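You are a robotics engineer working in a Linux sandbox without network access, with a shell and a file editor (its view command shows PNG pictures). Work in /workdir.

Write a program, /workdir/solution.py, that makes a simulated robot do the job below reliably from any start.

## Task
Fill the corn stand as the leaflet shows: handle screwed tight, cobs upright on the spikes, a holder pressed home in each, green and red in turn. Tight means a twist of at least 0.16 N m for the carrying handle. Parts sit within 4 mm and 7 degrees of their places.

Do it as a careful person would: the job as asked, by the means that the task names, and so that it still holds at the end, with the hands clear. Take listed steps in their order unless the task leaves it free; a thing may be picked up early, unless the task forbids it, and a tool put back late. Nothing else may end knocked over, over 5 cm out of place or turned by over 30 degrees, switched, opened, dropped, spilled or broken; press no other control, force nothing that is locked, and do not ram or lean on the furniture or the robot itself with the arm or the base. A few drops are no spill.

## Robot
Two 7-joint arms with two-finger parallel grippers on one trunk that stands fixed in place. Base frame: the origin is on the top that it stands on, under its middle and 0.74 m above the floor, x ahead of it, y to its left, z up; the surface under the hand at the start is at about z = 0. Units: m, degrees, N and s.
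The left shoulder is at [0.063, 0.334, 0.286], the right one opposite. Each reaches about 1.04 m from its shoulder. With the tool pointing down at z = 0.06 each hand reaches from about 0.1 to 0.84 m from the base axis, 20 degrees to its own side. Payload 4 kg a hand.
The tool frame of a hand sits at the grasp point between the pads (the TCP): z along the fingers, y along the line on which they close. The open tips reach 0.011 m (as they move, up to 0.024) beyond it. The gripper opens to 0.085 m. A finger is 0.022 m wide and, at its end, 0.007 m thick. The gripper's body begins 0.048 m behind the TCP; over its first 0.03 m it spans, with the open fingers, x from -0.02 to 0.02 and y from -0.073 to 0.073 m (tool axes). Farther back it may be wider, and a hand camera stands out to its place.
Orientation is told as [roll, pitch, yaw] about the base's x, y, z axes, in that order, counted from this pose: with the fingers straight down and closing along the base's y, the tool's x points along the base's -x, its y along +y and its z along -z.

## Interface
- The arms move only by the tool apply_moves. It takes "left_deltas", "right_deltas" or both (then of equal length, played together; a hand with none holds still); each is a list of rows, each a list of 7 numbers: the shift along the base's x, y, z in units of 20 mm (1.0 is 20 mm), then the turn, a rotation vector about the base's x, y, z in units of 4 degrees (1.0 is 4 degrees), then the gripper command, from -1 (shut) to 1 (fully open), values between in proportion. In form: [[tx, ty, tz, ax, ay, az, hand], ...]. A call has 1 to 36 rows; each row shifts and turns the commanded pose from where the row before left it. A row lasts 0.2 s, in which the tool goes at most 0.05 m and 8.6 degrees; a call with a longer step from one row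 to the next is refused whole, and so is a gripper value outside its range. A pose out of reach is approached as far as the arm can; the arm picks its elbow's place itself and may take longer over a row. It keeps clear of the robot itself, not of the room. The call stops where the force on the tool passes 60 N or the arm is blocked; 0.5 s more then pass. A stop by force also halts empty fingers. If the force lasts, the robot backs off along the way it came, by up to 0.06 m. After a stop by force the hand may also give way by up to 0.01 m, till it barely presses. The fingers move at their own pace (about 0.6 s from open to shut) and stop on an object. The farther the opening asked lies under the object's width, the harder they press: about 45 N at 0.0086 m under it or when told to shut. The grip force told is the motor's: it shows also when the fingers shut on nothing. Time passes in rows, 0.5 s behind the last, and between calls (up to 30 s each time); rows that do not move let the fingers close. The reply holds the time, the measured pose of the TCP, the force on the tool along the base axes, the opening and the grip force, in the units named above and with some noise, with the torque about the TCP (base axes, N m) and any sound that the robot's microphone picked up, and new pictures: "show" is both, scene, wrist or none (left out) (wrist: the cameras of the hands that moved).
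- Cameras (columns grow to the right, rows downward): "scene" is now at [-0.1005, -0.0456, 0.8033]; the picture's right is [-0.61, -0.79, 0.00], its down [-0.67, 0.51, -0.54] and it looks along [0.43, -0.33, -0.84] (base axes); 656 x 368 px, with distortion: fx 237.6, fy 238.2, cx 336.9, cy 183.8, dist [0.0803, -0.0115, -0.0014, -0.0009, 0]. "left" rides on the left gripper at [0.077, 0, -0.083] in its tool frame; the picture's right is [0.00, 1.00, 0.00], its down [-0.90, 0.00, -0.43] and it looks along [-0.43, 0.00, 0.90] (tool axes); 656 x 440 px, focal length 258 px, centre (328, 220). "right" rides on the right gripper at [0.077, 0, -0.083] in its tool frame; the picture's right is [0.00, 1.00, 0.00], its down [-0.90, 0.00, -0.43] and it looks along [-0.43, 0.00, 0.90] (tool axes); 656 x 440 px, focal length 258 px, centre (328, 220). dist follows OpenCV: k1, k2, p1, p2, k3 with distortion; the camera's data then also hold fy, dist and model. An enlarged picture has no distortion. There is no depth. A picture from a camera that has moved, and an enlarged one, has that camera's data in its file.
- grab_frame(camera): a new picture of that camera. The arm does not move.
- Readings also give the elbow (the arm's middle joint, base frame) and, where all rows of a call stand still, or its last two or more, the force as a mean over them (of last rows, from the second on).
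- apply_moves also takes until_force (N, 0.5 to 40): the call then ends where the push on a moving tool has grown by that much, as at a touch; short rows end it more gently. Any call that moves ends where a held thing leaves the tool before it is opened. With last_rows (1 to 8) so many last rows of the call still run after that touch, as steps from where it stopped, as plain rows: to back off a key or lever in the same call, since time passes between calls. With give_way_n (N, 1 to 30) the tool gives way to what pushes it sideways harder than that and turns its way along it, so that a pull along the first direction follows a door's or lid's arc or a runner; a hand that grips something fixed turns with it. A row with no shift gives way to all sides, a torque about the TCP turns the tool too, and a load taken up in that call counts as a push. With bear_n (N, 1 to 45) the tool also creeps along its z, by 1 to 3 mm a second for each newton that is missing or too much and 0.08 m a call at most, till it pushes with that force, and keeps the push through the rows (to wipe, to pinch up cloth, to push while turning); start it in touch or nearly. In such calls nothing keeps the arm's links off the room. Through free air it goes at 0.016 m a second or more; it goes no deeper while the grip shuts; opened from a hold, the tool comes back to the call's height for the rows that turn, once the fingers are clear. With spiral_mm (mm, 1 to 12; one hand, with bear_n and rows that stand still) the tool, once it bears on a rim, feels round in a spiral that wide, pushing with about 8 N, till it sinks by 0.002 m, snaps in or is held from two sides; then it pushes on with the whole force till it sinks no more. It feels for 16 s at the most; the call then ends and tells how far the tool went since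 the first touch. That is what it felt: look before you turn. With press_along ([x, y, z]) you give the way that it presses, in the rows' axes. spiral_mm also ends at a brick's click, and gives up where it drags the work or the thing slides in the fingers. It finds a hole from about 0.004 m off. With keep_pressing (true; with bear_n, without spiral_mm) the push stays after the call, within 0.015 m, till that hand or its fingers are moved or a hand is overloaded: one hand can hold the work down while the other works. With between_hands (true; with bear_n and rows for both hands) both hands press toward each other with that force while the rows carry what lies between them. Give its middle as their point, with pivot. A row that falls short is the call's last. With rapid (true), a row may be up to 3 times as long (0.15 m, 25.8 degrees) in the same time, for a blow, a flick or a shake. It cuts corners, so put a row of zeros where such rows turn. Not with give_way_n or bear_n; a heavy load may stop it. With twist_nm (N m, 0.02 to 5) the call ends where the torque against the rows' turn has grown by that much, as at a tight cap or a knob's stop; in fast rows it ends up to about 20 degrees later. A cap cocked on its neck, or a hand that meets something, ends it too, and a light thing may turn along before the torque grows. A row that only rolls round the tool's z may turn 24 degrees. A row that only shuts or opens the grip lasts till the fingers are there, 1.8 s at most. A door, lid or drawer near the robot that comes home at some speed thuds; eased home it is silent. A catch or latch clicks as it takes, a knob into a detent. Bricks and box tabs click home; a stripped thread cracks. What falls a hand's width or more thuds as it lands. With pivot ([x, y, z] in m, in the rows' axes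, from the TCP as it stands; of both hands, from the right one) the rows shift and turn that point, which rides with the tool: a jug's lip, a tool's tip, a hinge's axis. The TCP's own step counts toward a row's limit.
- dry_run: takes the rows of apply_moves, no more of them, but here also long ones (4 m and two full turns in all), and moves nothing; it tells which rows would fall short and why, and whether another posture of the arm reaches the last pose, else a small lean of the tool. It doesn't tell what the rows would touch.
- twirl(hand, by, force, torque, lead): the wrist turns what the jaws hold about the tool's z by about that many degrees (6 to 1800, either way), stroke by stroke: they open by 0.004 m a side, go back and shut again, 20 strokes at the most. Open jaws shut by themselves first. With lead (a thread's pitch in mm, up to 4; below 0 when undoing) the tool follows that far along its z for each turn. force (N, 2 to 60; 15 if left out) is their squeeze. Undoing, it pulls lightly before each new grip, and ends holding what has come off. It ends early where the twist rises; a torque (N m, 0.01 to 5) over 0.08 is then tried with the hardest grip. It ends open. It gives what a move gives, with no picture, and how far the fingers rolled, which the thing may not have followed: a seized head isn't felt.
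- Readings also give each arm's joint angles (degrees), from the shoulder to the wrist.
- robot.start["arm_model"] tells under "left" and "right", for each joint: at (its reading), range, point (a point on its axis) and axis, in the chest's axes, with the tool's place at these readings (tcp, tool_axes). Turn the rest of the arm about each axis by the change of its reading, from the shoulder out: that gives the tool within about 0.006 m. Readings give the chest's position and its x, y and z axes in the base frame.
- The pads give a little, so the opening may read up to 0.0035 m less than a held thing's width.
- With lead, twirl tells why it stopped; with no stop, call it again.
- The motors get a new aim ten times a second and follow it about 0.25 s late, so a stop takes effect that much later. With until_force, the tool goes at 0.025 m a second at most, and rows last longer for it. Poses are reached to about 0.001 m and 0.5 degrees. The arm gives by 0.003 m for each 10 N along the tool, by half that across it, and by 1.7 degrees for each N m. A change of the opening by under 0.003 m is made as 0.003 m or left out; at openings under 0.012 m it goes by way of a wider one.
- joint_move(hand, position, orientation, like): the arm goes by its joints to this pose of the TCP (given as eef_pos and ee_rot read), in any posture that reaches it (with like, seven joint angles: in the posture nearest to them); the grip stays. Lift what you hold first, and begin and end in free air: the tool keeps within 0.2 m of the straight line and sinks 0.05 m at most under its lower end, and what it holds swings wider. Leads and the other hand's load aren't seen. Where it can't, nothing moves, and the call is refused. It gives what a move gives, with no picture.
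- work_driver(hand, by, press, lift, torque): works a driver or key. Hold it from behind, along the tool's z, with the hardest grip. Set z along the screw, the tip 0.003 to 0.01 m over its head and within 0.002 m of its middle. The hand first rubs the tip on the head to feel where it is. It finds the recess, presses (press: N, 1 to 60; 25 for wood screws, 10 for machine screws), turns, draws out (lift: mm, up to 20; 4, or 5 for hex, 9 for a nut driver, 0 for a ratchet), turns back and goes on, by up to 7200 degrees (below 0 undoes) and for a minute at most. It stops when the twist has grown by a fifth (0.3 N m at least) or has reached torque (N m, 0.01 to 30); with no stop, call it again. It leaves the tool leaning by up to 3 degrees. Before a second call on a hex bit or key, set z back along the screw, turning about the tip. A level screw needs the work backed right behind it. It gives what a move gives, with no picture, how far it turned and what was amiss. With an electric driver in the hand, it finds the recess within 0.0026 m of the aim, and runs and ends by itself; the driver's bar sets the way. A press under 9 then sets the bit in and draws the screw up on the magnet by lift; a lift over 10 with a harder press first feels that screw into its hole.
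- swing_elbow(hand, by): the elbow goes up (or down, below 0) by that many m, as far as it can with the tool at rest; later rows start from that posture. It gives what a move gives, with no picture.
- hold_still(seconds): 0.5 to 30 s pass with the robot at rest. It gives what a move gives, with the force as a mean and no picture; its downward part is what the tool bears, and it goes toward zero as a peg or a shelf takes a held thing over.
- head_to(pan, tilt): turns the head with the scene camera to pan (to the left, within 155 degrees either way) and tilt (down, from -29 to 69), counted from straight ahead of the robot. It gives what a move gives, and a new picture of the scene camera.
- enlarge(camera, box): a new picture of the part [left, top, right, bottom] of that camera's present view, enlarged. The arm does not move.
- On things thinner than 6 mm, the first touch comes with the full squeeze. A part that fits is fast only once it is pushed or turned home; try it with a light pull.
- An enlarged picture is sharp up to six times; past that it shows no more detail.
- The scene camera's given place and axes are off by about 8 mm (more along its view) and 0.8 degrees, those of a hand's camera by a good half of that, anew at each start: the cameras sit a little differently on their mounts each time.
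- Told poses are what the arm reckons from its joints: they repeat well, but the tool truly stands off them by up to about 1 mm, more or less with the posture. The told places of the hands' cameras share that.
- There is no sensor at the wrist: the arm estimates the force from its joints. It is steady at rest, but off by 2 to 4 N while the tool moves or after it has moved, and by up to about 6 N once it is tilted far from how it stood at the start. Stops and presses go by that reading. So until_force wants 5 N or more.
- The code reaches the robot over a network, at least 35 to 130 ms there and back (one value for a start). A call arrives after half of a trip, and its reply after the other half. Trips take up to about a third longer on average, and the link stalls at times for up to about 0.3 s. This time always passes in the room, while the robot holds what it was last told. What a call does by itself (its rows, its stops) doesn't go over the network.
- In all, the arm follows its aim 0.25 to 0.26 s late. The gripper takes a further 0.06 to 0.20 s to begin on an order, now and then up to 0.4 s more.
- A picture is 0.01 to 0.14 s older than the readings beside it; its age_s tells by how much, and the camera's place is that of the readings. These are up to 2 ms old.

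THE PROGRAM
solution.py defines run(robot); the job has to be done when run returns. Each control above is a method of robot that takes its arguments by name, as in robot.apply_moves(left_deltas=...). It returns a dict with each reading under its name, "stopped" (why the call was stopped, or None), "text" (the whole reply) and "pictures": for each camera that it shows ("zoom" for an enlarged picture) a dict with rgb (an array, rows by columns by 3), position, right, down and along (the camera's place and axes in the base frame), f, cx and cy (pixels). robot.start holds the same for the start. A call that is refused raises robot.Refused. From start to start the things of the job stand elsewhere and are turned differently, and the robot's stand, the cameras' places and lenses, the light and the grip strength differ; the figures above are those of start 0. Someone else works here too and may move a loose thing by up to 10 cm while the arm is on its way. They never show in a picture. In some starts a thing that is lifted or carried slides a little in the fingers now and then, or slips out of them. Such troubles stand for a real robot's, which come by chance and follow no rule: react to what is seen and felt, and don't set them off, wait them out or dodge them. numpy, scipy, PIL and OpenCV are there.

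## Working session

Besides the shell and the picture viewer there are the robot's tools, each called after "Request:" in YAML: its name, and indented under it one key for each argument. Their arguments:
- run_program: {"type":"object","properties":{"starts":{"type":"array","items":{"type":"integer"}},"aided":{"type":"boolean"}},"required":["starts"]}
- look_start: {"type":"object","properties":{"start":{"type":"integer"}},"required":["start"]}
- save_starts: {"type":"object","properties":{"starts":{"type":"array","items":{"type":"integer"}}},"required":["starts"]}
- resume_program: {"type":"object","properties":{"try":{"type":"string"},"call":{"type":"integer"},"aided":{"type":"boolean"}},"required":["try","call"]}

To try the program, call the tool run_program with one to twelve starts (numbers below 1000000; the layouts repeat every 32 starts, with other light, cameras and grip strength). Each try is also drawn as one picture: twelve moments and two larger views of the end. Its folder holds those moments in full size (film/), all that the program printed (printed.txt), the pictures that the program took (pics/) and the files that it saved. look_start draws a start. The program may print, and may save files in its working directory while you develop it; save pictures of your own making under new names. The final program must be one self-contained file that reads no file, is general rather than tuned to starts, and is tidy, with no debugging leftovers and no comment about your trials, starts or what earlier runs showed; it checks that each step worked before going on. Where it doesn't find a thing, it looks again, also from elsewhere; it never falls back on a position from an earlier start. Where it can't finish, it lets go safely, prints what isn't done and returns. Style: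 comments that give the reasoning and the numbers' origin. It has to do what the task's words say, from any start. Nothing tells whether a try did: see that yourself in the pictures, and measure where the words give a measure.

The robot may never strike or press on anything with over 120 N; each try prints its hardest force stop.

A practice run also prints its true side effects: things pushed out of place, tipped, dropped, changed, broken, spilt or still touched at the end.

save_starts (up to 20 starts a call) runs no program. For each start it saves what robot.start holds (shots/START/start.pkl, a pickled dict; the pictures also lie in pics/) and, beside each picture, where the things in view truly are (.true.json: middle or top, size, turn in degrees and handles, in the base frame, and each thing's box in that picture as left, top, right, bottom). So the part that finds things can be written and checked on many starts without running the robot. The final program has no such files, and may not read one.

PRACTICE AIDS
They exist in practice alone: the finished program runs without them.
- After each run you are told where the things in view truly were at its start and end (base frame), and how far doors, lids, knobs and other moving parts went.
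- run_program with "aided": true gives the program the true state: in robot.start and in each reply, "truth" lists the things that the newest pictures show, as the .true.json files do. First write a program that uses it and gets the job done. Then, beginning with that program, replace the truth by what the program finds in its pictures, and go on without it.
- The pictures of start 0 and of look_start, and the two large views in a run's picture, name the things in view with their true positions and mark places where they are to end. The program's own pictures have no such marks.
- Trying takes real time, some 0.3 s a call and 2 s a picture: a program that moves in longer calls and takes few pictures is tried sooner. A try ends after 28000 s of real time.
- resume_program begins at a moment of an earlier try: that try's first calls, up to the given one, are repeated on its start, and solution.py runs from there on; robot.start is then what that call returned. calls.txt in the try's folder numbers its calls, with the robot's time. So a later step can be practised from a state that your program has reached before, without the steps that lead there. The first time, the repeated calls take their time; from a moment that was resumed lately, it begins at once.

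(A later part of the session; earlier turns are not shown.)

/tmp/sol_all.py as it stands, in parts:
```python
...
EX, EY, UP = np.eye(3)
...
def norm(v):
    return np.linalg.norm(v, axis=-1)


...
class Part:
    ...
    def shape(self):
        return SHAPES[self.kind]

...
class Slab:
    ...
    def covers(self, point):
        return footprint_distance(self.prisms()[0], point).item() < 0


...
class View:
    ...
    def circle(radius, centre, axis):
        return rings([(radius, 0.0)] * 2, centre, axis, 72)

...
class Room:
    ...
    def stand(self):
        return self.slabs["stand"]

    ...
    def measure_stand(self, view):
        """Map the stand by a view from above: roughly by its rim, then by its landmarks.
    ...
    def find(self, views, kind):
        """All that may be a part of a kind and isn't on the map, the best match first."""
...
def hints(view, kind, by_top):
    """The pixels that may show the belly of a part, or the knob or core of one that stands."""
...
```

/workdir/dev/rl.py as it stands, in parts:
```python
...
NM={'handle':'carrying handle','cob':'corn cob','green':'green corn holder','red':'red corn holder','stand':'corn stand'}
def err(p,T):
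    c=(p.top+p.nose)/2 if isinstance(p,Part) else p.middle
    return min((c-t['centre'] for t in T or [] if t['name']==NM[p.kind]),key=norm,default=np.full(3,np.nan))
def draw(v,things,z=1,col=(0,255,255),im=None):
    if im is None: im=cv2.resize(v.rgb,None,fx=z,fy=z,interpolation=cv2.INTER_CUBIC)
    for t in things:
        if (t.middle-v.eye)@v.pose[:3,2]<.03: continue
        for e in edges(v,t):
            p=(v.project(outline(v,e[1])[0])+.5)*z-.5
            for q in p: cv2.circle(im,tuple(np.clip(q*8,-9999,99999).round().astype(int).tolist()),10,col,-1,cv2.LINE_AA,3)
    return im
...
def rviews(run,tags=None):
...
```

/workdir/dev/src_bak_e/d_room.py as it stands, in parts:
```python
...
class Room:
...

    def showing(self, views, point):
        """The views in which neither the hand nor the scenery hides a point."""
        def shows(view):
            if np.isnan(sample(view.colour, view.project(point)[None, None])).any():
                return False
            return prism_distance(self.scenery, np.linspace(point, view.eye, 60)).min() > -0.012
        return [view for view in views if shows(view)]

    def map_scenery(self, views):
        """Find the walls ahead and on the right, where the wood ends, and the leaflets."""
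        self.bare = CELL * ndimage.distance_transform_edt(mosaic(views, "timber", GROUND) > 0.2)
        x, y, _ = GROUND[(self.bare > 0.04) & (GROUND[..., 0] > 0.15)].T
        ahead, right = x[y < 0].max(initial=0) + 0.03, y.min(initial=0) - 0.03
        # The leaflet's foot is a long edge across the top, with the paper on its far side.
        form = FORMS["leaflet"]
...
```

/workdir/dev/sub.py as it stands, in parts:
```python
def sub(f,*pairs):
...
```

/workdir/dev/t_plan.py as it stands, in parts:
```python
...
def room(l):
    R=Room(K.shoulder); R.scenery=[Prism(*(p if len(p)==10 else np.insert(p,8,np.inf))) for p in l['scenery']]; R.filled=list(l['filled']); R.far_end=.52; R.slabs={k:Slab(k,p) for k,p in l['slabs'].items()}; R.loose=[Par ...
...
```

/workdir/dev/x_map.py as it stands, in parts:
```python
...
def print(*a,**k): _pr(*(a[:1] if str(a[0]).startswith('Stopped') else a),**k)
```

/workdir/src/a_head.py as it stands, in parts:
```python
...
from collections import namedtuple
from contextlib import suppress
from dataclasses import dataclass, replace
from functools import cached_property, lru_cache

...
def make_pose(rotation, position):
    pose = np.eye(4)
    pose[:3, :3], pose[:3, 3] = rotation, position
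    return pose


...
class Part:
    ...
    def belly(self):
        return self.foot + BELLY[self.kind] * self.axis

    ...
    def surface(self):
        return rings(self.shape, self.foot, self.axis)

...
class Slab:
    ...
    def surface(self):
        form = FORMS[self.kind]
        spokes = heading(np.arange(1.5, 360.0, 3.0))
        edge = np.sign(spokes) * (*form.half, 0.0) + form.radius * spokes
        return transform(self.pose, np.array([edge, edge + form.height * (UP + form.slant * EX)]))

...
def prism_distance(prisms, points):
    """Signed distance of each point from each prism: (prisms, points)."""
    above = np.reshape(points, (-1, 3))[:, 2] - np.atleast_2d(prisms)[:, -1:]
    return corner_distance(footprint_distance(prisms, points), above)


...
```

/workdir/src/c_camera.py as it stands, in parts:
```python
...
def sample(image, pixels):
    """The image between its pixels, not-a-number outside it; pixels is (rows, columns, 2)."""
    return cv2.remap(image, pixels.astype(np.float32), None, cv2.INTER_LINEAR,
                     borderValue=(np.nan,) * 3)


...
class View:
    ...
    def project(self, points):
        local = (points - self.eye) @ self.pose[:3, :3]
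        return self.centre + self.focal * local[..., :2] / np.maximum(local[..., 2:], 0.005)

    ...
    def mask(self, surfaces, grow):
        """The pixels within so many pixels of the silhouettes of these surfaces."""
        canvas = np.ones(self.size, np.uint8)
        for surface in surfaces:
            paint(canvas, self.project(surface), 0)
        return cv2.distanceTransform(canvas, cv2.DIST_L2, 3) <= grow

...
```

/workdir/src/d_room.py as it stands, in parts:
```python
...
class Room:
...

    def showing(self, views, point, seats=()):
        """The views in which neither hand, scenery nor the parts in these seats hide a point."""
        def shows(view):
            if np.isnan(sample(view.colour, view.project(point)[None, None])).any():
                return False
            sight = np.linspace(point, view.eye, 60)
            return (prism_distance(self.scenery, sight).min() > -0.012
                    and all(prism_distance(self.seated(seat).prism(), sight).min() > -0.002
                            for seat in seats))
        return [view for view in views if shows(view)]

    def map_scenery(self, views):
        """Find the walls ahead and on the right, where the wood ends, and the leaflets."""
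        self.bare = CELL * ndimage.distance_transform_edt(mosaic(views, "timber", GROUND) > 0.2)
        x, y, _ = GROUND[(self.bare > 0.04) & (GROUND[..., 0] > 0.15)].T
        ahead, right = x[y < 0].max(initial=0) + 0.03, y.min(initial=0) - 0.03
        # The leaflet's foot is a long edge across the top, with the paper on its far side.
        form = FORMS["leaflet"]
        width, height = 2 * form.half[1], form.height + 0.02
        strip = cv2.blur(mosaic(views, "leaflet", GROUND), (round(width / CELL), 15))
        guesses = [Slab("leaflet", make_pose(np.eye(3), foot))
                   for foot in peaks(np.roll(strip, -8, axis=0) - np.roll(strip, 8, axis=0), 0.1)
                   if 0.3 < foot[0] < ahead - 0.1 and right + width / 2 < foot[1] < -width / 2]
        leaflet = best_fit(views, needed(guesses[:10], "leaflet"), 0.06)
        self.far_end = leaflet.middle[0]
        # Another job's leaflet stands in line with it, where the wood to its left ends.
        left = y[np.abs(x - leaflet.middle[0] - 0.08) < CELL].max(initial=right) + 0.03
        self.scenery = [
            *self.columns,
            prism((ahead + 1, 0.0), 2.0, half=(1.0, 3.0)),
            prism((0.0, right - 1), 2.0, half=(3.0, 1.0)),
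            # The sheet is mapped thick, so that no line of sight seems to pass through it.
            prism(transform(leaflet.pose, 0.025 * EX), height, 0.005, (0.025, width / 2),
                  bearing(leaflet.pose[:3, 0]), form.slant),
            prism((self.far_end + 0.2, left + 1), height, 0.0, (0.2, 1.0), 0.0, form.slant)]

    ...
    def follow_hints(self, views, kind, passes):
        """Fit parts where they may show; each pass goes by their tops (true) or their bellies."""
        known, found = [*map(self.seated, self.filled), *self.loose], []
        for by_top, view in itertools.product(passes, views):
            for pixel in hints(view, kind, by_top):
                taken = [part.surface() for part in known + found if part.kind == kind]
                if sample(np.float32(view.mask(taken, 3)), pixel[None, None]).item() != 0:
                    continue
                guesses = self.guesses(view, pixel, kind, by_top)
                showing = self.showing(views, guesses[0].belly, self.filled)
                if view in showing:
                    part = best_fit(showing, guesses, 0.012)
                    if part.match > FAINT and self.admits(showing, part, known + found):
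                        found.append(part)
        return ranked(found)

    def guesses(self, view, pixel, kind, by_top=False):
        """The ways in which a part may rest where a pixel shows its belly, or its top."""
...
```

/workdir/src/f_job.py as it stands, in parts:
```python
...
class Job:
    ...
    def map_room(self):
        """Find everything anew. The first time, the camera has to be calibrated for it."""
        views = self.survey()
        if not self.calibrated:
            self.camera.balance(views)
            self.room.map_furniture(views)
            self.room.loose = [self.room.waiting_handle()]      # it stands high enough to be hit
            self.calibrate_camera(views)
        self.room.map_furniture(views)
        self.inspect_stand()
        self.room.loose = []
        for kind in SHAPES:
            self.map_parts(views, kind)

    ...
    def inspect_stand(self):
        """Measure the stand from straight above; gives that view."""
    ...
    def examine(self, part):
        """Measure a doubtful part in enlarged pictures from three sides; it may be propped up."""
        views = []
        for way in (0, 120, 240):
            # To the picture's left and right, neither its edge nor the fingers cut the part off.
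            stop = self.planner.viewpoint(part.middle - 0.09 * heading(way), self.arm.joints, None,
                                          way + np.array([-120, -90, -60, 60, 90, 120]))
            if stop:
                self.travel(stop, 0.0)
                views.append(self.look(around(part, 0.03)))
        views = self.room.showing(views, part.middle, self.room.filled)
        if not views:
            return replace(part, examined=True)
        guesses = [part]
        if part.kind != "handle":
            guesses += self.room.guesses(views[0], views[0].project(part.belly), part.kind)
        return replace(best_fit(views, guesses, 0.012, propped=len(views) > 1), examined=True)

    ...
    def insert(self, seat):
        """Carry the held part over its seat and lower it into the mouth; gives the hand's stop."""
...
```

```bash
cd /workdir && awk '/slipped/{f=1} f' runs/054_start4108/log.txt | grep -v "travel\|PIC\|fit \|rise\|lower" | cut -c1-150 | tail -62
```

```text
  1714 >map_room
  1742  inspect_stand -> view stand([ 280.7 -373. ] 0.3 m0.62)
  1768  examine red([ 266.9 -393.    18.8] [-0.626  0.77  -0.122] m0.54) -> red([ 253.6 -365.    18.8] [ 0.384 -0.915 -0.122] m0.40)
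  1780  examine red([382.6  50.   10.8] [ 0.399  0.909 -0.122] m0.44) -> red([401.1  82.7  10.8] [-0.465 -0.877 -0.122] m0.18)
  1796  examine red([320.4  83.   10.8] [-0.962  0.242 -0.122] m0.39) -> red([332.5  63.3  10.8] [-0.473  0.873 -0.122] m0.19)
  1796 map_room -> None
  1796       stand([ 280.7 -373. ] 0.3 m0.62)
  1796       tray([ 358.7 -126.7] 2.0 m0.84)
  1796       block([ 314. -609.] 0.5 m0.81)
  1796       red([ 131.3 -522.    10.8] [-0.746  0.655 -0.122] m0.77)
  1796 >move_cob 5
  1817  >insert ('cob', 5)
  1822   stand_in_place -> True
  1829  insert -> Stop([ 225.5 -430.7   67.7] z[ 0.    0.34 -0.94] cam-90 op52 c0.7)
  1833  press [1] -> None at [ 225.7 -430.3   72.8] F [-0.  2.  4.] op 40.5
  1842   inspect_stand -> view stand([ 280.4 -372.9] 0.2 m0.58)
  1842  review ('cob', 5) -> [0]
  1842 move_cob -> True
  1842 >move_cob 6
  1857  >insert ('cob', 6)
  1860   stand_in_place -> True
  1866  insert -> Stop([ 279.9 -450.5  112.2] z[ 0.  0. -1.] cam-110 op52 c0.5)
  1871  press [1] -> None at [ 280.6 -450.6  111.9] F [ 0. -0.  4.] op 15.1
  1878   inspect_stand -> view stand([ 280.3 -372.9] 0.2 m0.53)
  1878  review ('green', 6) -> [0]
  1878 move_cob -> True
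  1878 >move_cob 4
  1894  >insert ('cob', 4)
  1909   stand_in_place -> True
  1916  insert -> Stop([ 200.7 -381.3  108.7] z[ 0.11  0.63 -0.76] cam80 op52 c0.7)
  1919  press [1] -> None at [ 200.6 -382.   107.9] F [-1.  0.  4.] op 15.1
  1938   inspect_stand -> view stand([ 280.3 -372.9] 0.1 m0.47)
  1938  review ('green', 4) -> [0]
  1938 move_cob -> True
  1938 >fill ('red', 3)
  1938  >fetch ('red', 3)
  1938   >shift red([ 131.3 -522.    10.8] [-0.746  0.655 -0.122] m0.77)
  1938    >pick red([ 131.3 -522.    10.8] [-0.746  0.655 -0.122] m0.77) plan_shifting
  1964      examine red([ 131.3 -522.    10.8] [-0.746  0.655 -0.122] m0.77) -> red([ 134.  -523.5   12.6] [-0.747  0.651 -0.136] m0.78)
  1964     look_again red([ 131.3 -522.    10.8] [-0.746  0.655 -0.122] m0.77) -> red([ 134.  -523.5   12.6] [-0.747  0.651 -0.136] m0.78)
  1975     look_again red([ 134.  -523.5   12.6] [-0.747  0.651 -0.136] m0.78) -> red([ 134.2 -523.5   12.6] [-0.747  0.651 -0.136] m0.81)
  1985    pick -> None held red([18.   0.   8.7] [-0.791  0.     0.612] m0.81)
  2000    put_down Stop([ 134.  -654.1   27.7] z[ 0.47  0.16 -0.87] cam-161 op28 c0.5) -> None
  2000   shift -> None
  2000   >pick red([ 123.9 -657.5   10.8] [ 0.939  0.322 -0.122] m0.00) plan
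  2017     examine red([ 123.9 -657.5   10.8] [ 0.939  0.322 -0.122] m0.00) -> red([ 123.6 -658.7   12.5] [ 0.931  0.332 -0.152] m0.71)
  2017    look_again red([ 123.9 -657.5   10.8] [ 0.939  0.322 -0.122] m0.00) -> red([ 123.6 -658.7   12.5] [ 0.931  0.332 -0.152] m0.71)
  2022    look_again red([ 123.6 -658.7   12.5] [ 0.931  0.332 -0.152] m0.71) -> red([ 123.6 -659.    12.5] [ 0.929  0.337 -0.152] m0.81)
  2033   pick -> None held red([-16.4  -0.   30.3] [ 0.898 -0.    -0.441] m0.81)
  2033  fetch -> None
  2033  >insert ('red', 3)
  2038    JM refused [ 12.   9.   0. 128.  -1.   0.  21.] [ 41.  22.  -0. 129. -76. -39.  14.]
  2048   stand_in_place -> True
  2048   measure_held False -> None held red([-15.2  -0.   31.3] [ 0.871  0.    -0.492] m0.71)
  2057  insert -> Stop([ 221.6 -298.5  104.6] z[ 0.15 -0.86 -0.49] cam-80 op26 c0.5)
  2057   SOUND heard: snap 15
  2061  press range(15, 46, 6) -> None at [ 221.7 -298.7  105. ] F [2. 0. 5.] op 15.6
  2078   inspect_stand -> view stand([ 280.5 -372.8] 0.1 m0.46)
  2078  review ('red', 3) -> [0]
  2078 fill -> None
  2078 >back_off
  2080 back_off -> None
```

```bash
cd /workdir && cat dev/t_ring3.py; cat dev/rl.py; cat dev/pm.py; cat dev/sub.py; cat mk.sh; grep -n "PIC" runs/054_start4104/log.txt | tail -14 | tr '\n' ';'
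```

```text
from rl import *
from multiprocessing import Pool
def one(a):
    run,kind=a; V=list(rviews(run,['survey','examine','inspect_stand'])); G=[(t,list(g)) for t,g in itertools.groupby(V,key=lambda v:v.tag)]; out=[run]; n=0
    for i,(t,g) in enumerate(G):
        if t=='survey' and len(g[0].room.filled)>6 and n<6:
            R=g[0].room; R.loose=[]; F=[p for p in R.find(g,kind) if R.stand.covers(p.belly)]; n+=1
            out.append('S'+str([(round(p.match,2),int(norm(err(p,sum((v.truth for v in g),[])))*1000+.5) if np.isfinite(err(p,sum((v.truth for v in g),[]))).all() else -1) for p in F]).replace('np.float64','').replace('np.float32',''))
            E=next((h for u,h in G[i+1:i+3] if u=='examine'),None)
            if F and E:
                p=F[0]; E=[v for v in E if norm(v.project(p.middle)-np.array(v.size[::-1])/2)<150][:3]; W=R.showing(E,p.middle,R.filled)
                if W: q=best_fit(W,[p]+R.guesses(W[0],W[0].project(p.belly),kind),.012,propped=len(W)>1); out.append('E%d/%d %.2f %s'%(len(W),len(E),q.match,(err(q,sum((v.truth for v in W),[]))*1000).round()))
    return ' '.join(out)
for s in Pool(2).map(one,[('053_start4100','red'),('053_start4102','red'),('053_start4103','green'),('052_start4013','red'),('052_start4007','cob')],1): print(s)
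from lib import *
NM={'handle':'carrying handle','cob':'corn cob','green':'green corn holder','red':'red corn holder','stand':'corn stand'}
def err(p,T):
    c=(p.top+p.nose)/2 if isinstance(p,Part) else p.middle
    return min((c-t['centre'] for t in T or [] if t['name']==NM[p.kind]),key=norm,default=np.full(3,np.nan))
def draw(v,things,z=1,col=(0,255,255),im=None):
    if im is None: im=cv2.resize(v.rgb,None,fx=z,fy=z,interpolation=cv2.INTER_CUBIC)
    for t in things:
        if (t.middle-v.eye)@v.pose[:3,2]<.03: continue
        for e in edges(v,t):
            p=(v.project(outline(v,e[1])[0])+.5)*z-.5
            for q in p: cv2.circle(im,tuple(np.clip(q*8,-9999,99999).round().astype(int).tolist()),10,col,-1,cv2.LINE_AA,3)
    return im
MOUNT={}
def recal(run):
    Z=list(rviews(run,['calibrate_camera'])); st=next(rviews(run,['inspect_stand'])).room.stand
    MOUNT[run],st,res=calibrate(Z,st); print(run,'recal',MOUNT[run][:3,3]*1000,st.middle,res*1000)
def rviews(run,tags=None):
    d=glob.glob(f'/workdir/runs/{run}')[0]
    L=pickle.load(open(d+'/log.pkl','rb'))
    fs=[f for f in sorted(glob.glob(d+'/pics/*.png'),key=lambda f:int(f.split('/')[-1].split('_')[0])) if '/000_' not in f]
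    for l,f in zip(L,fs[-len(L):]):
        if tags and l['tag'] not in tags: continue
        cam=Camera(); cam.mount,cam.gains=MOUNT.get(run,L[-1]['mount']),L[-1]['gains']
        v=view(f,l['opening'],cam); v.tool=l['tool']; v.tag=l['tag']; v.truth=l['truth']; v.log=l; v.file=f; v.run=d.split('/')[-1]
        R=Room(np.array([.06,-.33,.286])); R.scenery=[Prism(*(p if len(p)==10 else np.insert(p,8,np.inf))) for p in l['scenery']]; R.filled=l['filled']; R.far_end=.52; R.slabs={k:Slab(k,p) for k,p in l['slabs'].items()}; R.loose=[Part(**p) for p in l['loose']]
        v.room=R; v.part=l['held'] and Part(**l['held']).moved(v.tool)
        yield v
def runs(pat): return [d.split('/')[-1] for d in sorted(glob.glob('/workdir/runs/'+pat))]
def central(v,things): return min(things,key=lambda p:norm(v.project(p.middle)-[328,220]))
import cv2,glob,numpy as np,sys
T=[]; W=1312//int(sys.argv[1]); H=W*440//656
for a in sys.argv[2:]:
    r,ns=a.split(':')
    for n in ns.split(','):
        f=glob.glob(f'/workdir/runs/*{r}/pics/{int(n):03d}_*.png')[-1]; im=cv2.imread(f); k=min(W/im.shape[1],H/im.shape[0]); im=cv2.resize(im,None,fx=k,fy=k,interpolation=cv2.INTER_AREA)[:H,:W]
        c=np.zeros((H,W,3),np.uint8); c[:im.shape[0],:im.shape[1]]=im; cv2.putText(c,r[-4:]+':'+n,(5,16),0,.5,(0,255,255),1); T.append(c)
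w=int(sys.argv[1]); T+=[T[0]*0]*(-len(T)%w)
cv2.imwrite('/tmp/pm.png',np.vstack([np.hstack(T[i:i+w]) for i in range(0,len(T),w)]))
def sub(f,*pairs):
    f='/workdir/src/'+f if '/' not in f else f
    s=open(f).read()
    for a,b in pairs:
        if isinstance(a,tuple):
            i=s.index(a[0]); j=s.index(a[1],i) if a[1] else len(s); s=s[:i]+b+s[j:]
        else:
            assert s.count(a)==1,(s.count(a),a)
            s=s.replace(a,b)
    open(f,'w').write(s)
#!/bin/bash
cd /workdir; cat src/[a-f]_*.py dev/wrap.py "$@" > solution.py; python -c "import solution"
282:   644    PIC 242 stand_in_place;289:   664    PIC 252 inspect_stand;297:   671     PIC 255 look_again;310:   698   PIC 269 inspect_stand;315:   706  PIC 272 survey;317:   708  PIC 274 survey;319:   710  PIC 276 survey;321:   712  PIC 278 survey;323:   715  PIC 280 survey;325:   717  PIC 282 survey;327:   725   PIC 284 inspect_stand;346:   736     PIC 287 look_again;355:   752    PIC 295 stand_in_place;362:   772    PIC 306 inspect_stand;
```

```bash
cd /workdir && cat src/c_camera.py
```

```text
# ---------------------------------------------------------------------------------------------
# Pictures
# ---------------------------------------------------------------------------------------------
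CELL = 0.003        # the top within the arm's reach, as a grid of points
GROUND = np.moveaxis(np.mgrid[-0.1:0.9:CELL, -1.3:0.45:CELL, 0:1], 0, -1)[:, :, 0]


def ramp(values, zero_at, one_at):
    return np.clip((values - zero_at) / (one_at - zero_at), 0, 1)


def sample(image, pixels):
    """The image between its pixels, not-a-number outside it; pixels is (rows, columns, 2)."""
    return cv2.remap(image, pixels.astype(np.float32), None, cv2.INTER_LINEAR,
                     borderValue=(np.nan,) * 3)


def paint(canvas, outlines, value=1):
    """Fill the hull of each two outlines in a row: the silhouette of the body they bound."""
    for pair in zip(outlines, outlines[1:]):
        corners = np.clip(np.vstack(pair), -1e4, 1e4).round().astype(np.int32)
        cv2.fillConvexPoly(canvas, cv2.convexHull(corners), value)
    return canvas


class Camera:
    """What is learnt about the hand camera at each start."""

    def __init__(self):
        self.mount = np.eye(4)      # from its told pose to its true one
        self.gains = np.ones(3)     # these undo its colour cast

    def balance(self, views):
        """Set the gains by the bare top, which fills most of the views round the arm's base."""
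        patch = GROUND[20:230:3, 130:330:3]     # x from 0 to 0.6, y from -0.9 to -0.3
        logs = np.log([sample(view.raw, view.project(patch)) for view in views])
        cast = np.nanmedian((logs - logs[..., 1:2]).reshape(-1, 3), axis=0)
        self.gains = np.exp([0.19, 0.0, -0.29] - cast)      # its wood, beside white paper
        for view in views:
            view.forget()


class View:
    """A picture of the hand camera, with the tool's pose and opening at that time."""

    def __init__(self, camera, picture, tool, opening):
        self.camera, self.tool, self.opening = camera, tool, opening
        # The offset keeps the grain of black areas out of the colour ratios.
        self.raw = cv2.GaussianBlur(np.float32(picture["rgb"]), (0, 0), 0.6) + 8
        self.size = self.raw.shape[:2]
        self.focal = picture["f"]
        self.centre = np.array([picture["cx"], picture["cy"]]) - 0.5    # in array indices
        axes = np.transpose([picture["right"], picture["down"], picture["along"]])
        self.told = make_pose(Rotation.from_matrix(axes).as_matrix(), picture["position"])

    @property
    def pose(self):
        return self.told @ self.camera.mount

    @property
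    def eye(self):
        return self.pose[:3, 3]

    def project(self, points):
        local = (points - self.eye) @ self.pose[:3, :3]
        return self.centre + self.focal * local[..., :2] / np.maximum(local[..., 2:], 0.005)

    def rays(self, pixels):
        flat = (np.asarray(pixels) - self.centre) / self.focal
        return unit(flat @ self.pose[:3, :2].T + self.pose[:3, 2])

    def on_level(self, pixels, z):
        rays = self.rays(pixels)
        return self.eye + rays * ((z - self.eye[2]) / np.minimum(rays[..., 2:], -1e-3))

    def scale(self, point):
        """Pixels to the metre at a point."""
        return self.focal / np.maximum((point - self.eye) @ self.pose[:3, 2], 0.02)

    def mask(self, surfaces, grow):
        """The pixels within so many pixels of the silhouettes of these surfaces."""
        canvas = np.ones(self.size, np.uint8)
        for surface in surfaces:
            paint(canvas, self.project(surface), 0)
        return cv2.distanceTransform(canvas, cv2.DIST_L2, 3) <= grow

    @cached_property
    def colour(self):
        """The picture without its colour cast, not-a-number where the hand is in the way."""
        solids = [transform(self.tool, solid_points(solid, 1.0)).reshape(2, -1, 3)
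                  for solid in hand_solids(self.opening)[:13]]
        # Till its mount is known, the camera may see the fingers 5 degrees off.
        slack = 0.09 if np.array_equal(self.camera.mount, np.eye(4)) else 0.004
        colour = self.raw * np.float32(self.camera.gains)
        colour[self.mask(solids, slack * self.focal)] = np.nan
        return colour

    @cached_property
    def looks(self):
        """How much each pixel looks like each thing, 0 to 1.

        Hue and saturation are: table 33 and 0.4, block and knob 36 and 0.65, kernels 45 and
        0.7, core 45 and 0.35, paper and walls under 0.25. Glare changes the hue little.
        """
        red, green, blue = np.moveaxis(self.colour, 2, 0)
        saturation = 1 - blue / red
        hue = 60 * (green - blue) / np.maximum(red - blue, 1)
        hue = np.where(self.raw[..., 0] > 245, np.minimum(hue, 50), hue)    # red burns out first
        timber = ramp(hue, 22, 28) * ramp(hue, 43, 39) * ramp(saturation, 0.22, 0.32)
        light = green / np.median(np.append(green[timber > 0.5], 120))
        chroma = light * (red - blue) / green
        corn = ramp(hue, 38, 43) * ramp(hue, 62, 54) * ramp(saturation, 0.12, 0.3)
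        # Steel is paler than wood and lighter than the plate; from afar, it is 6 pixels wide.
        thin = [cv2.morphologyEx(np.nan_to_num(np.log(image)), cv2.MORPH_TOPHAT, np.ones((11, 11)))
                for image in (blue / red, blue / 255)]
        looks = {
            "shaft": ramp(3 * thin[0] + thin[1], 0.2, 1.0) * ramp(saturation, 0.55, 0.35),
            "knob": timber * ramp(saturation, 0.4, 0.55),
            "red": ramp((red - green - np.abs(green - blue)) / (red + green), 0.05, 0.33),
            "green": ramp((green - np.maximum(red, blue)) / (red + green), -0.03, 0.22),
            "cob": corn * ramp(chroma, 0.15, 0.35),
            "timber": timber,
            "pale": ramp(saturation, 0.75, 0.15),
            "dark": -np.log(light),
            "stand": ramp(np.log(light), 0.2, -1.2) * ramp(saturation, 0.75, 0.35),
            "tray": ramp(saturation, 0.08, -0.1) * ramp(light, 0.4, 0.6),
            "leaflet": ramp(saturation, 0.45, 0.1) * ramp(light, 0.4, 1.4),
        }
        # For edges of whatever colours; where clutter could pass for them, they have to be clean.
        looks["any"] = looks["clean"] = np.log(self.colour) / 0.25
        return {kind: np.float32(image) for kind, image in looks.items()}

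    def forget(self):
        """Drop what was worked out with the camera's earlier data."""
        for name in ("colour", "looks"):
            vars(self).pop(name, None)


def outline(view, surface, count=72):
    """Evenly spaced points on a surface's silhouette, and its outward normals in the picture."""
    pixels = view.project(surface)
    origin, zoom = pixels.min(axis=(0, 1)), 400 / np.ptp(pixels, axis=(0, 1)).max()
    canvas = paint(np.zeros((401, 401), np.uint8), (pixels - origin) * zoom)
    contour = cv2.findContours(canvas, cv2.RETR_EXTERNAL, cv2.CHAIN_APPROX_NONE)[0][0][:, 0]
    picks = np.linspace(0, len(contour), count, endpoint=False).astype(int)
    along = (np.roll(contour, -5, axis=0) - np.roll(contour, 5, axis=0))[picks]
    edge = contour[picks] / zoom + origin
    nearest = norm(edge[:, None] - pixels.reshape(-1, 2)).argmin(axis=1)
    ranges = norm(surface.reshape(-1, 3)[nearest] - view.eye)
    return view.eye + ranges[:, None] * view.rays(edge), unit(along[:, ::-1] * [-1.0, 1.0])


def edges(view, thing):
    """The edges to look for, as (look, surface, the step in that look that is usual there)."""
    def circle(radius, centre, axis):
        return rings([(radius, 0.0)] * 2, centre, axis, 72)

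    if thing.kind == "stand":
        inside = circle(RIM_INSIDE, thing.middle + FORMS["stand"].height * UP, UP)
        return [("dark", thing.surface(), 0.8), ("dark", inside, 0.8)]
    if thing.kind == "cob" and thing.axis @ unit(view.eye - thing.top) > 0.45:
        return [("cob", thing.surface(), 0.8),
                ("pale", circle(CORE_RADIUS, thing.top, thing.axis), 0.25),
                ("dark", circle(0.0022, thing.top - 0.004 * thing.axis, thing.axis), 0.4)]
    if thing.kind == "handle" and norm(view.eye - thing.top) < 0.13:
        # In the fingers, the knob would outweigh the foot, whose side mirrors the plate under it.
        return [("any", thing.surface()[1:3], 0.8), ("any", thing.surface()[4:], 0.8)]
    if thing.kind == "handle" and not thing.upright:
        # Collar, shaft and knob count alike: the long shaft alone tells neither height nor slope.
        return [("clean", piece, 0.8) for piece in np.split(thing.surface(), [2, 4])]
    # Steel mirrors what is round it, the block is wood on wood, and the tray pales in bright light.
    looks = {"handle": ["clean"], "block": ["any"], "tray": ["tray", "any"]}
    return [(look, thing.surface(), 0.8) for look in looks.get(thing.kind, [thing.kind])]


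def contrast(view, thing, motions, reach):
    """How well the edges match after each small motion (shift, spin about the middle).

    The picture is compared at reach inside and outside the edges. Hidden edges do not count,
    as long as a third shows. One strong edge can't make up for a missing one.
    """
    total = np.zeros(len(motions))
    if np.isnan(sample(view.raw, view.project(thing.middle)[None, None])).all():
        return total
    marks = edges(view, thing)
    for look, surface, usual in marks:
        points, normals = outline(view, surface)
        flow = motions[:, None, :3] + np.cross(motions[:, None, 3:], points - thing.middle)
        pixels = view.project(points + flow)
        across = normals * max(reach * view.scale(thing.middle), 1.5)
        image = view.looks[look]
        step = sample(image, pixels - across) - sample(image, pixels + across)
        if step.ndim == 3:
            step = np.tanh(norm(step))
        if look == "clean":
            # Grain and clutter change along an outline as much as across it; a real edge doesn't.
            along = across[:, ::-1] * [-1.0, 1.0]
            drift = sample(image, pixels + across - along) - sample(image, pixels + across + along)
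            step -= np.tanh(norm(drift)) / 2
        shown = np.maximum(np.isfinite(step).sum(axis=1), len(points) / 3)
        total += np.tanh(np.nansum(step, axis=1) / shown / usual) / len(marks)
    return total


def fit(views, thing, span, shifts=(EX, EY), spins=(), finest=0.0001, pivot=None):
    """Slide and turn a thing by up to span till its edges match the views best, coarse to fine."""
    lever = thing.middle - (thing.middle if pivot is None else pivot)
    size = norm(thing.surface() - thing.middle + lever).max()
    basis = [(*shift, 0, 0, 0) for shift in shifts]
    basis += [(*np.cross(spin, lever) / size, *spin / size) for spin in spins]
    steps = 3 if len(basis) < 5 else 2
    grid = np.array(list(itertools.product(range(-steps, steps + 1), repeat=len(basis))))
    step = span / steps
    while True:
        motions = step * grid @ basis
        scores = np.mean([contrast(view, thing, motions, max(step, 0.0005)) for view in views], 0)
        # Of motions that match equally well, take the smallest.
        best = np.argmax(scores - 0.0005 * norm(grid))
        motion = turn_about(thing.middle, cv2.Rodrigues(motions[best, 3:])[0], motions[best, :3])
        thing = replace(thing.moved(motion), match=scores[best])
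        step /= 2
        if step < finest:
            return thing


def best_fit(views, guesses, span, propped=False):
    """Fit all guesses roughly and the best few of them finely.

    They keep their heights and slopes, unless they may be propped up and match clearly better so.
    """
    def refined(thing, span, finest):
        spins = () if getattr(thing, "upright", thing.kind == "stand") else (UP,)
        return fit(views, thing, span, spins=spins, finest=finest)

    rough = ranked(refined(guess, span, span / 7) for guess in guesses)[:3]
    level = ranked(refined(thing, span / 3, 0.0001) for thing in rough)[0]
    if not propped:
        return level
    free = ranked(fit(views, part, 0.8 * span, (EX, EY, UP), square_to(part.axis), 0.0002)
                  for part in (*rough[1:], *level.either_way()))[0]
    return free if free.match > max(level.match, 0.5) + 0.05 else level


def ranked(things):
    return sorted(things, key=lambda thing: -thing.match)


def mosaic(views, look, points):
    """The median of a look over the views that show each point of a grid."""
    layers = np.sort([sample(view.looks[look], view.project(points)) for view in views], axis=0)
    shown = np.isfinite(layers).sum(axis=0, keepdims=True)
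    middle = np.take_along_axis(layers, np.concatenate([(shown - 1) // 2, shown // 2]), axis=0)
    return np.nan_to_num(middle.mean(axis=0))
```

```bash
cd /workdir && grep -n "PIC.*inspect_stand" runs/054_start4107/log.txt | awk '{print $4}' | tr '\n' ' '; grep -n slipped runs/054_start4107/log.txt | head -2; echo; grep -n "PIC.*inspect_stand\|slipped" runs/054_start4108/log.txt | awk '{print $4}' | tr '\n' ' '
```

```text
27 62 86 124 145 167 178 194 224 246 269 286 302 338 348 364 389 393 409 445 471 475 490 494 510 546 564 580 616 618 622 638 648 664 699 720 724 740 351:   657 !fill Trouble('the cob part slipped out of the fingers')
776:  1214  !rise Trouble('the cob part slipped out of the fingers')

27 56 87 98 113 142 163 184 206 227 248 268 296 323 353 381 412 461 Trouble('the 500 515 557 592 628 639 655 665 680 691 706 716 731 741 757 796 815 843 902 
```

```bash
cd /workdir && python dev/pm.py 3 054_start4104:284 054_start4107:302,348,740 054_start4108:515,655
```

```text
Traceback (most recent call last):
  File "/workdir/dev/pm.py", line 6, in <module>
    f=glob.glob(f'/workdir/runs/*{r}/pics/{int(n):03d}_*.png')[-1]; im=cv2.imread(f); k=min(W/im.shape[1],H/im.shape[0]); im=cv2.resize(im,None,fx=k,fy=k,interpolation=cv2.INTER_AREA)[:H,:W]
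      ~~~~~~~~~~~~~~~~~~~~~~~~~~~~~~~~~~~~~~~~~~~~~~~~~~~~~~~~^^^^
IndexError: list index out of range
```

View /tmp/pm.png

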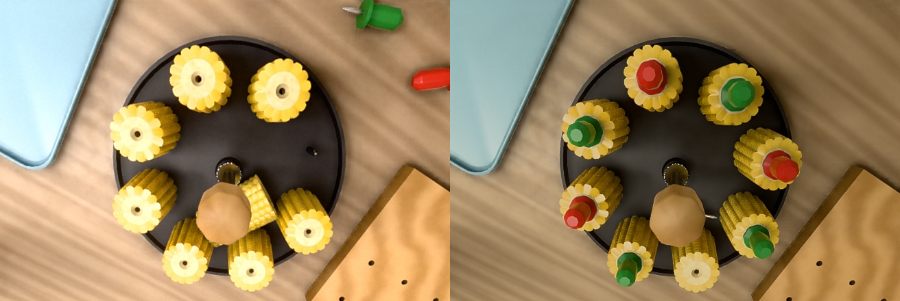

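```bash
cd /workdir && ls runs/054_start4104/pics | tail -5 | tr '\n' ' '; cat > dev/pm2.py <<'E'
# usage: pm2.py COLS run:tag:idx,idx ...
from rl import *
import sys
T=[]; w=int(sys.argv[1]); W=1312//w; H=W*440//656
for a in sys.argv[2:]:
    r,tag,ns=a.split(':'); V=list(rviews('*'+r,[tag]))
    for n in ns.split(','):
        im=cv2.imread(V[int(n)].file); k=min(W/im.shape[1],H/im.shape[0]); im=cv2.resize(im,None,fx=k,fy=k,interpolation=cv2.INTER_AREA)[:H,:W]
        c=np.zeros((H,W,3),np.uint8); c[:im.shape[0],:im.shape[1]]=im; cv2.putText(c,r[-4:]+':'+n,(5,16),0,.5,(0,255,255),1); T.append(c)
T+=[T[0]*0]*(-len(T)%w)
cv2.imwrite('/tmp/pm.png',np.vstack([np.hstack(T[i:i+w]) for i in range(0,len(T),w)]))
E
cd dev && head -20 lib.py && python pm2.py 3 054_start4104:inspect_stand:-2 054_start4107:inspect_stand:12,14,-1 054_start4108:inspect_stand:19,24
```

```text
330_zoom.png 339_zoom.json 339_zoom.png 350_zoom.json 350_zoom.png import sys,glob,pickle,json,time; sys.path.insert(0,'/workdir/dev')
from ut import load,mont
import numpy as np
np.set_printoptions(precision=4,suppress=True,linewidth=170)
_src=''.join(open(f).read() for f in sorted(glob.glob('/workdir/src/*.py')))
open('/tmp/sol_all.py','w').write(_src); sys.path.insert(0,'/tmp')
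from sol_all import *
_a=np.radians(25.46)
CAM=make_pose(np.array([[0,1,0],[-np.cos(_a),0,-np.sin(_a)],[-np.sin(_a),0,np.cos(_a)]]).T,[0.0772,0.0004,-0.0832])
import os; AUG=[float(os.environ.get('AUG',0))]
def view(f,opening=0.085,cam=None):
    c=load(f)
    if AUG[0]:
        ref=np.median(cv2.imread(f.rsplit('/',1)[0]+'/000_right.png')[:250,:,1]); c['rgb']=np.uint8(np.clip(c['rgb']*(AUG[0]/ref),0,255))
    v=View(cam or Camera(),c,np.eye(4),opening); v.tool=v.told@np.linalg.inv(CAM); v.rgb=c['rgb']; return v
SV=[0,1,3,4,5,8,11,12,13,17,19,30]
def survey(s,run='012'):
    cam=Camera()
    V=[view(f,cam=cam) for f in sorted(glob.glob(f'/workdir/runs/{run}_start{s}/pics/*_right.png'))[1:7]]
    G=np.dstack([*np.meshgrid(np.arange(-.05,.6,.01),np.arange(-.9,-.3,.01),indexing='ij')]); G=np.dstack([G,0*G[...,0]])
```

View /tmp/pm.png

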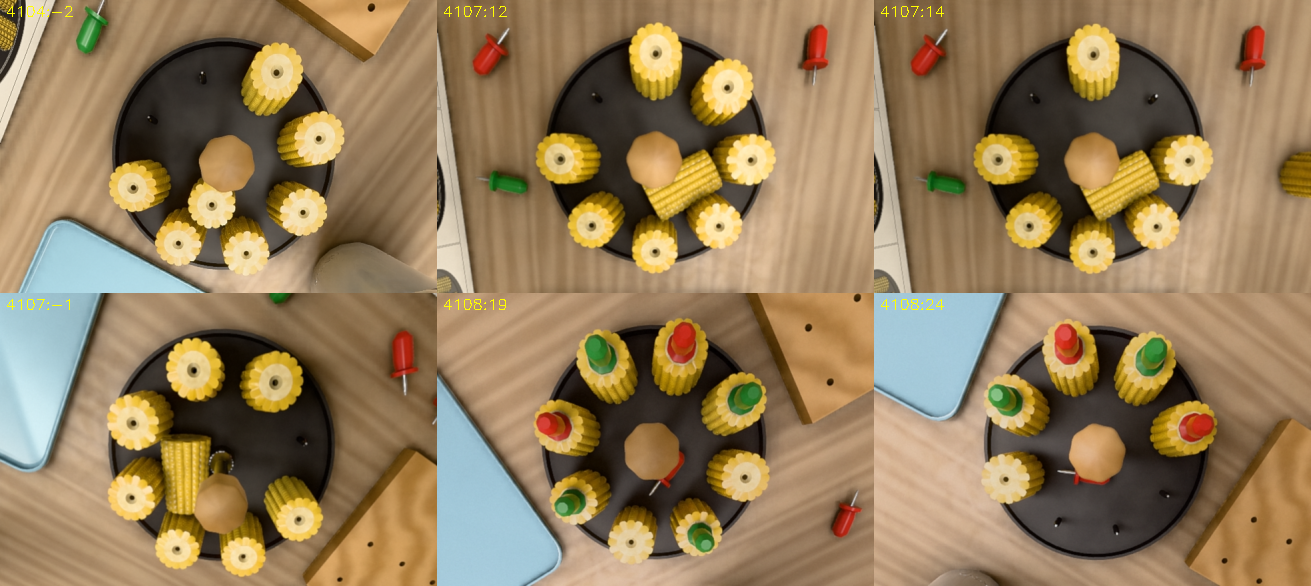

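```bash
cd /workdir/dev && cat > t_ring4.py <<'E'
from rl import *
from multiprocessing import Pool
def one(a):
    run,kind=a; V=list(rviews(run,['survey','inspect_stand'])); G=[(t,list(g)) for t,g in itertools.groupby(V,key=lambda v:v.tag)]; out=[run]; n=0
    for i,(t,g) in enumerate(G):
        if t=='survey' and len(g[0].room.filled)>5 and n<7 and i+1<len(G):
            top=G[i+1][1][0]; R=g[0].room; R.loose=[]; n+=1; T=sum((v.truth or [] for v in g+[top]),[])
            for W in (g,[top]+g):
                F=[p for p in R.find(W,kind) if R.stand.covers(p.belly)]
                out.append('['+' '.join('%.2f/%.0f'%(p.match,norm(err(p,T))*1000) for p in F)+']')
            out.append('|')
    return ' '.join(out)
for s in Pool(2).map(one,[('054_start4104','cob'),('054_start4107','cob'),('054_start4108','red'),('053_start4100','red'),('053_start4102','red'),('053_start4103','green'),('052_start4013','red'),('052_start4007','cob')],1): print(s)
E
time python t_ring4.py
```

```text
054_start4104 [] [0.61/1] |
054_start4107 [0.34/3] [0.37/2] | [0.36/3] [0.37/1] | [0.49/4] [0.44/3] | [0.40/1] [0.38/0] | [0.43/2] [0.39/1] | [] [0.32/3] | [0.35/3] [0.37/2] |
054_start4108 [0.58/4] [0.50/3] | [0.60/4] [0.50/3] | [0.60/3] [0.54/3] | [0.61/4] [0.55/3] | [0.53/14 0.35/71] [0.53/14] | [0.56/4] [0.56/4] | [0.53/14] [0.53/14] |
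053_start4100 [0.76/4] [0.70/1] | [0.64/3] [0.67/1] |
053_start4102 [0.66/3] [0.67/1] | [0.73/2] [0.71/2] | [0.72/2] [0.70/2] |
053_start4103 [0.67/1] [0.67/1] | [0.57/3] [0.57/2] | [0.59/16] [0.51/1] | [0.59/15] [0.50/1] |
052_start4013 [0.61/218] [0.62/218] | [0.62/115] [0.64/115] | [0.54/15] [0.67/2] | [0.62/1] [0.64/1] | [0.74/5] [0.67/2] | [0.63/106] [0.64/106] | [0.73/108] [0.68/107] |
052_start4007 [0.43/20 0.34/34] [0.43/20] | [0.51/3 0.31/37] [0.48/1] | [0.30/27] [0.52/1] | [0.30/25] [0.47/1] | [0.43/19] [0.43/19] | [0.46/3] [0.47/1] | [0.53/1] [0.51/1] |
real	1m50.021s
user	2m28.911s
sys	0m11.481s
```

```bash
cd /workdir && rm -rf dev/src_bak_f && cp -r src dev/src_bak_f && cd dev && python - <<'E'
from sub import sub
sub('a_head.py',("from contextlib import suppress\n","from contextlib import suppress\nfrom copy import copy\n"))
sub('c_camera.py',
("""        self.told = make_pose(Rotation.from_matrix(axes).as_matrix(), picture["position"])
""","""        self.told = make_pose(Rotation.from_matrix(axes).as_matrix(), picture["position"])
        self.veil = np.zeros(self.size, np.float32)     # not-a-number where edges are not to count
"""),
("""    @cached_property
    def colour(self):""",'''    def past(self, parts):
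        """This view, for seeing past these parts."""
        view = copy(self)
        view.veil = np.where(self.mask([part.surface() for part in parts], 2), np.nan, self.veil)
        return view

    @cached_property
    def colour(self):'''),
("""        shown = np.maximum(np.isfinite(step)""","""        step += sample(view.veil, pixels)
        shown = np.maximum(np.isfinite(step)"""))
sub('d_room.py',
(("    def showing(self, views, point, seats=()):","    def map_scenery"),'''    def showing(self, views, point):
        """The views in which neither hand nor scenery hides a point."""
        def shows(view):
            pixel = view.project(point)[None, None]
            return (np.isfinite(sample(view.colour, pixel) + sample(view.veil, pixel)).all() and
                    prism_distance(self.scenery, np.linspace(point, view.eye, 60)).min() > -0.012)
        return [view for view in views if shows(view)]

    def showing_loose(self, views, part):
        """The views that show a loose part, past the seated ones that rise above it."""
        higher = [other for other in map(self.seated, self.filled) if other.top[2] > part.belly[2]]
        return self.showing([view.past(higher) for view in views], part.belly)

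'''),
("""                showing = self.showing(views, guesses[0].belly, self.filled)
                if view in showing:
""","""                if self.showing_loose([view], guesses[0]):
                    showing = self.showing_loose(views, guesses[0])
"""))
sub('f_job.py',
("        views = self.room.showing(views, part.middle, self.room.filled)\n","        views = self.room.showing_loose(views, part)\n"),
("""        self.inspect_stand()
        self.room.loose = []
""","""        views.insert(0, self.inspect_stand())       # it shows best what lies among the cobs
        self.room.loose = []
"""))
E
grep -n "looks\b" /workdir/src/*.py | head -20
```

```text
/workdir/src/a_head.py:69:    """A step did not work; the caller looks again and retries."""
/workdir/src/c_camera.py:106:    def looks(self):
/workdir/src/c_camera.py:107:        """How much each pixel looks like each thing, 0 to 1.
/workdir/src/c_camera.py:123:        looks = {
/workdir/src/c_camera.py:137:        looks["any"] = looks["clean"] = np.log(self.colour) / 0.25
/workdir/src/c_camera.py:138:        return {kind: np.float32(image) for kind, image in looks.items()}
/workdir/src/c_camera.py:142:        for name in ("colour", "looks"):
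/workdir/src/c_camera.py:179:    looks = {"handle": ["clean"], "block": ["any"], "tray": ["tray", "any"]}
/workdir/src/c_camera.py:180:    return [(look, thing.surface(), 0.8) for look in looks.get(thing.kind, [thing.kind])]
/workdir/src/c_camera.py:198:        image = view.looks[look]
/workdir/src/c_camera.py:258:    layers = np.sort([sample(view.looks[look], view.project(points)) for view in views], axis=0)
/workdir/src/d_room.py:303:        return blur(np.nan_to_num(sample(view.looks[name], pixels)), width)
/workdir/src/d_room.py:348:    dark = np.nan_to_num(sample(view.looks["dark"], pixels))
```

```bash
cd /workdir/dev && sed -i 's/for W in (g,\[top\]+g):/for W in ([top]+g,):/; s/R=g\[0\].room; R.loose/R=G[i+1][1][0].room; [v.looks for v in g+[top]]; R.measure_stand(top); R.loose/' t_ring4.py && time python t_ring4.py
```

```text
054_start4104 [0.61/0] |
054_start4107 [0.43/24] | [0.42/24] | [0.75/2] | [0.58/2] | [0.64/2] | [0.41/27 0.34/26] | [0.76/2] |
054_start4108 [0.56/3] | [0.55/3] | [0.54/3] | [0.65/14] | [] | [0.56/2] | [0.63/5] |
053_start4100 [0.74/1] | [0.72/1] |
053_start4102 [0.71/1] | [0.68/2] | [0.67/2] |
053_start4103 [0.66/1] | [0.62/1] | [0.61/1] | [0.62/1] |
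052_start4013 [0.72/219] | [0.73/114] | [0.61/2] | [0.73/1] | [0.63/2] | [0.71/106] | [0.66/107] |
052_start4007 [0.75/1 0.32/34] | [0.66/1 0.38/34] | [0.74/1] | [0.68/1] | [0.71/1] | [0.66/1] | [0.78/1] |
real	1m11.366s
user	1m41.617s
sys	0m8.173s
```

```bash
cd /workdir/dev && cat > t_ring5.py <<'E'
from rl import *
ims=[]
for run,kind,k in (('054_start4107','cob',0),('054_start4107','cob',5),('054_start4108','red',4)):
    V=list(rviews(run,['survey','inspect_stand'])); G=[(t,list(g)) for t,g in itertools.groupby(V,key=lambda v:v.tag)]
    i=[i for i,(t,g) in enumerate(G) if t=='survey' and len(g[0].room.filled)>5][k]; g=G[i][1]; top=G[i+1][1][0]; R=top.room; [v.looks for v in g+[top]]; print(R.measure_stand(top),len(R.filled)); R.loose=[]
    F=[p for p in R.find([top]+g,kind) if R.stand.covers(p.belly)]; print(F)
    T=[t for t in top.truth if t['name']==NM[kind] and norm(np.array(t['centre'])-R.stand.middle)<.06]
    for v in [top]+[v for v in g if R.showing([v],R.stand.middle)][:3]:
        z=1 if v is top else 3; im=v.rgb.copy(); im[np.isnan(v.past(map(R.seated,R.filled)).veil)]//=2; im=draw(v,F,z,im=cv2.resize(im,None,fx=z,fy=z))
        for h in hints(v,kind,False): cv2.circle(im,tuple((h*z).astype(int).tolist()),4,(255,0,255),-1)
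        c=(v.project(R.stand.middle+.03*UP)*z).astype(int); im=np.pad(im,((200,200),(200,200),(0,0)))[c[1]:c[1]+400,c[0]:c[0]+400]; ims.append(cv2.resize(im,(280,280)))
    ims+=[ims[0]*0]*(-len(ims)%4)
cv2.imwrite('/tmp/pm.png',np.vstack([np.hstack(ims[i:i+4]) for i in range(0,len(ims),4)])[...,::-1])
E
python t_ring5.py
```

```text
True 8
[Part(kind='cob', foot=array([ 0.2829, -0.5256,  0.008 ]), axis=array([0., 0., 1.]), match=np.float64(0.4271292379809274), examined=False)]
True 8
[Part(kind='cob', foot=array([ 0.3034, -0.5605,  0.008 ]), axis=array([0., 0., 1.]), match=np.float64(0.41414194215944355), examined=False), Part(kind='cob', foot=array([ 0.2869, -0.5235,  0.008 ]), axis=array([0., 0., 1.]), match=np.float64(0.3379517379145166), examined=False)]
True 15
[]
```

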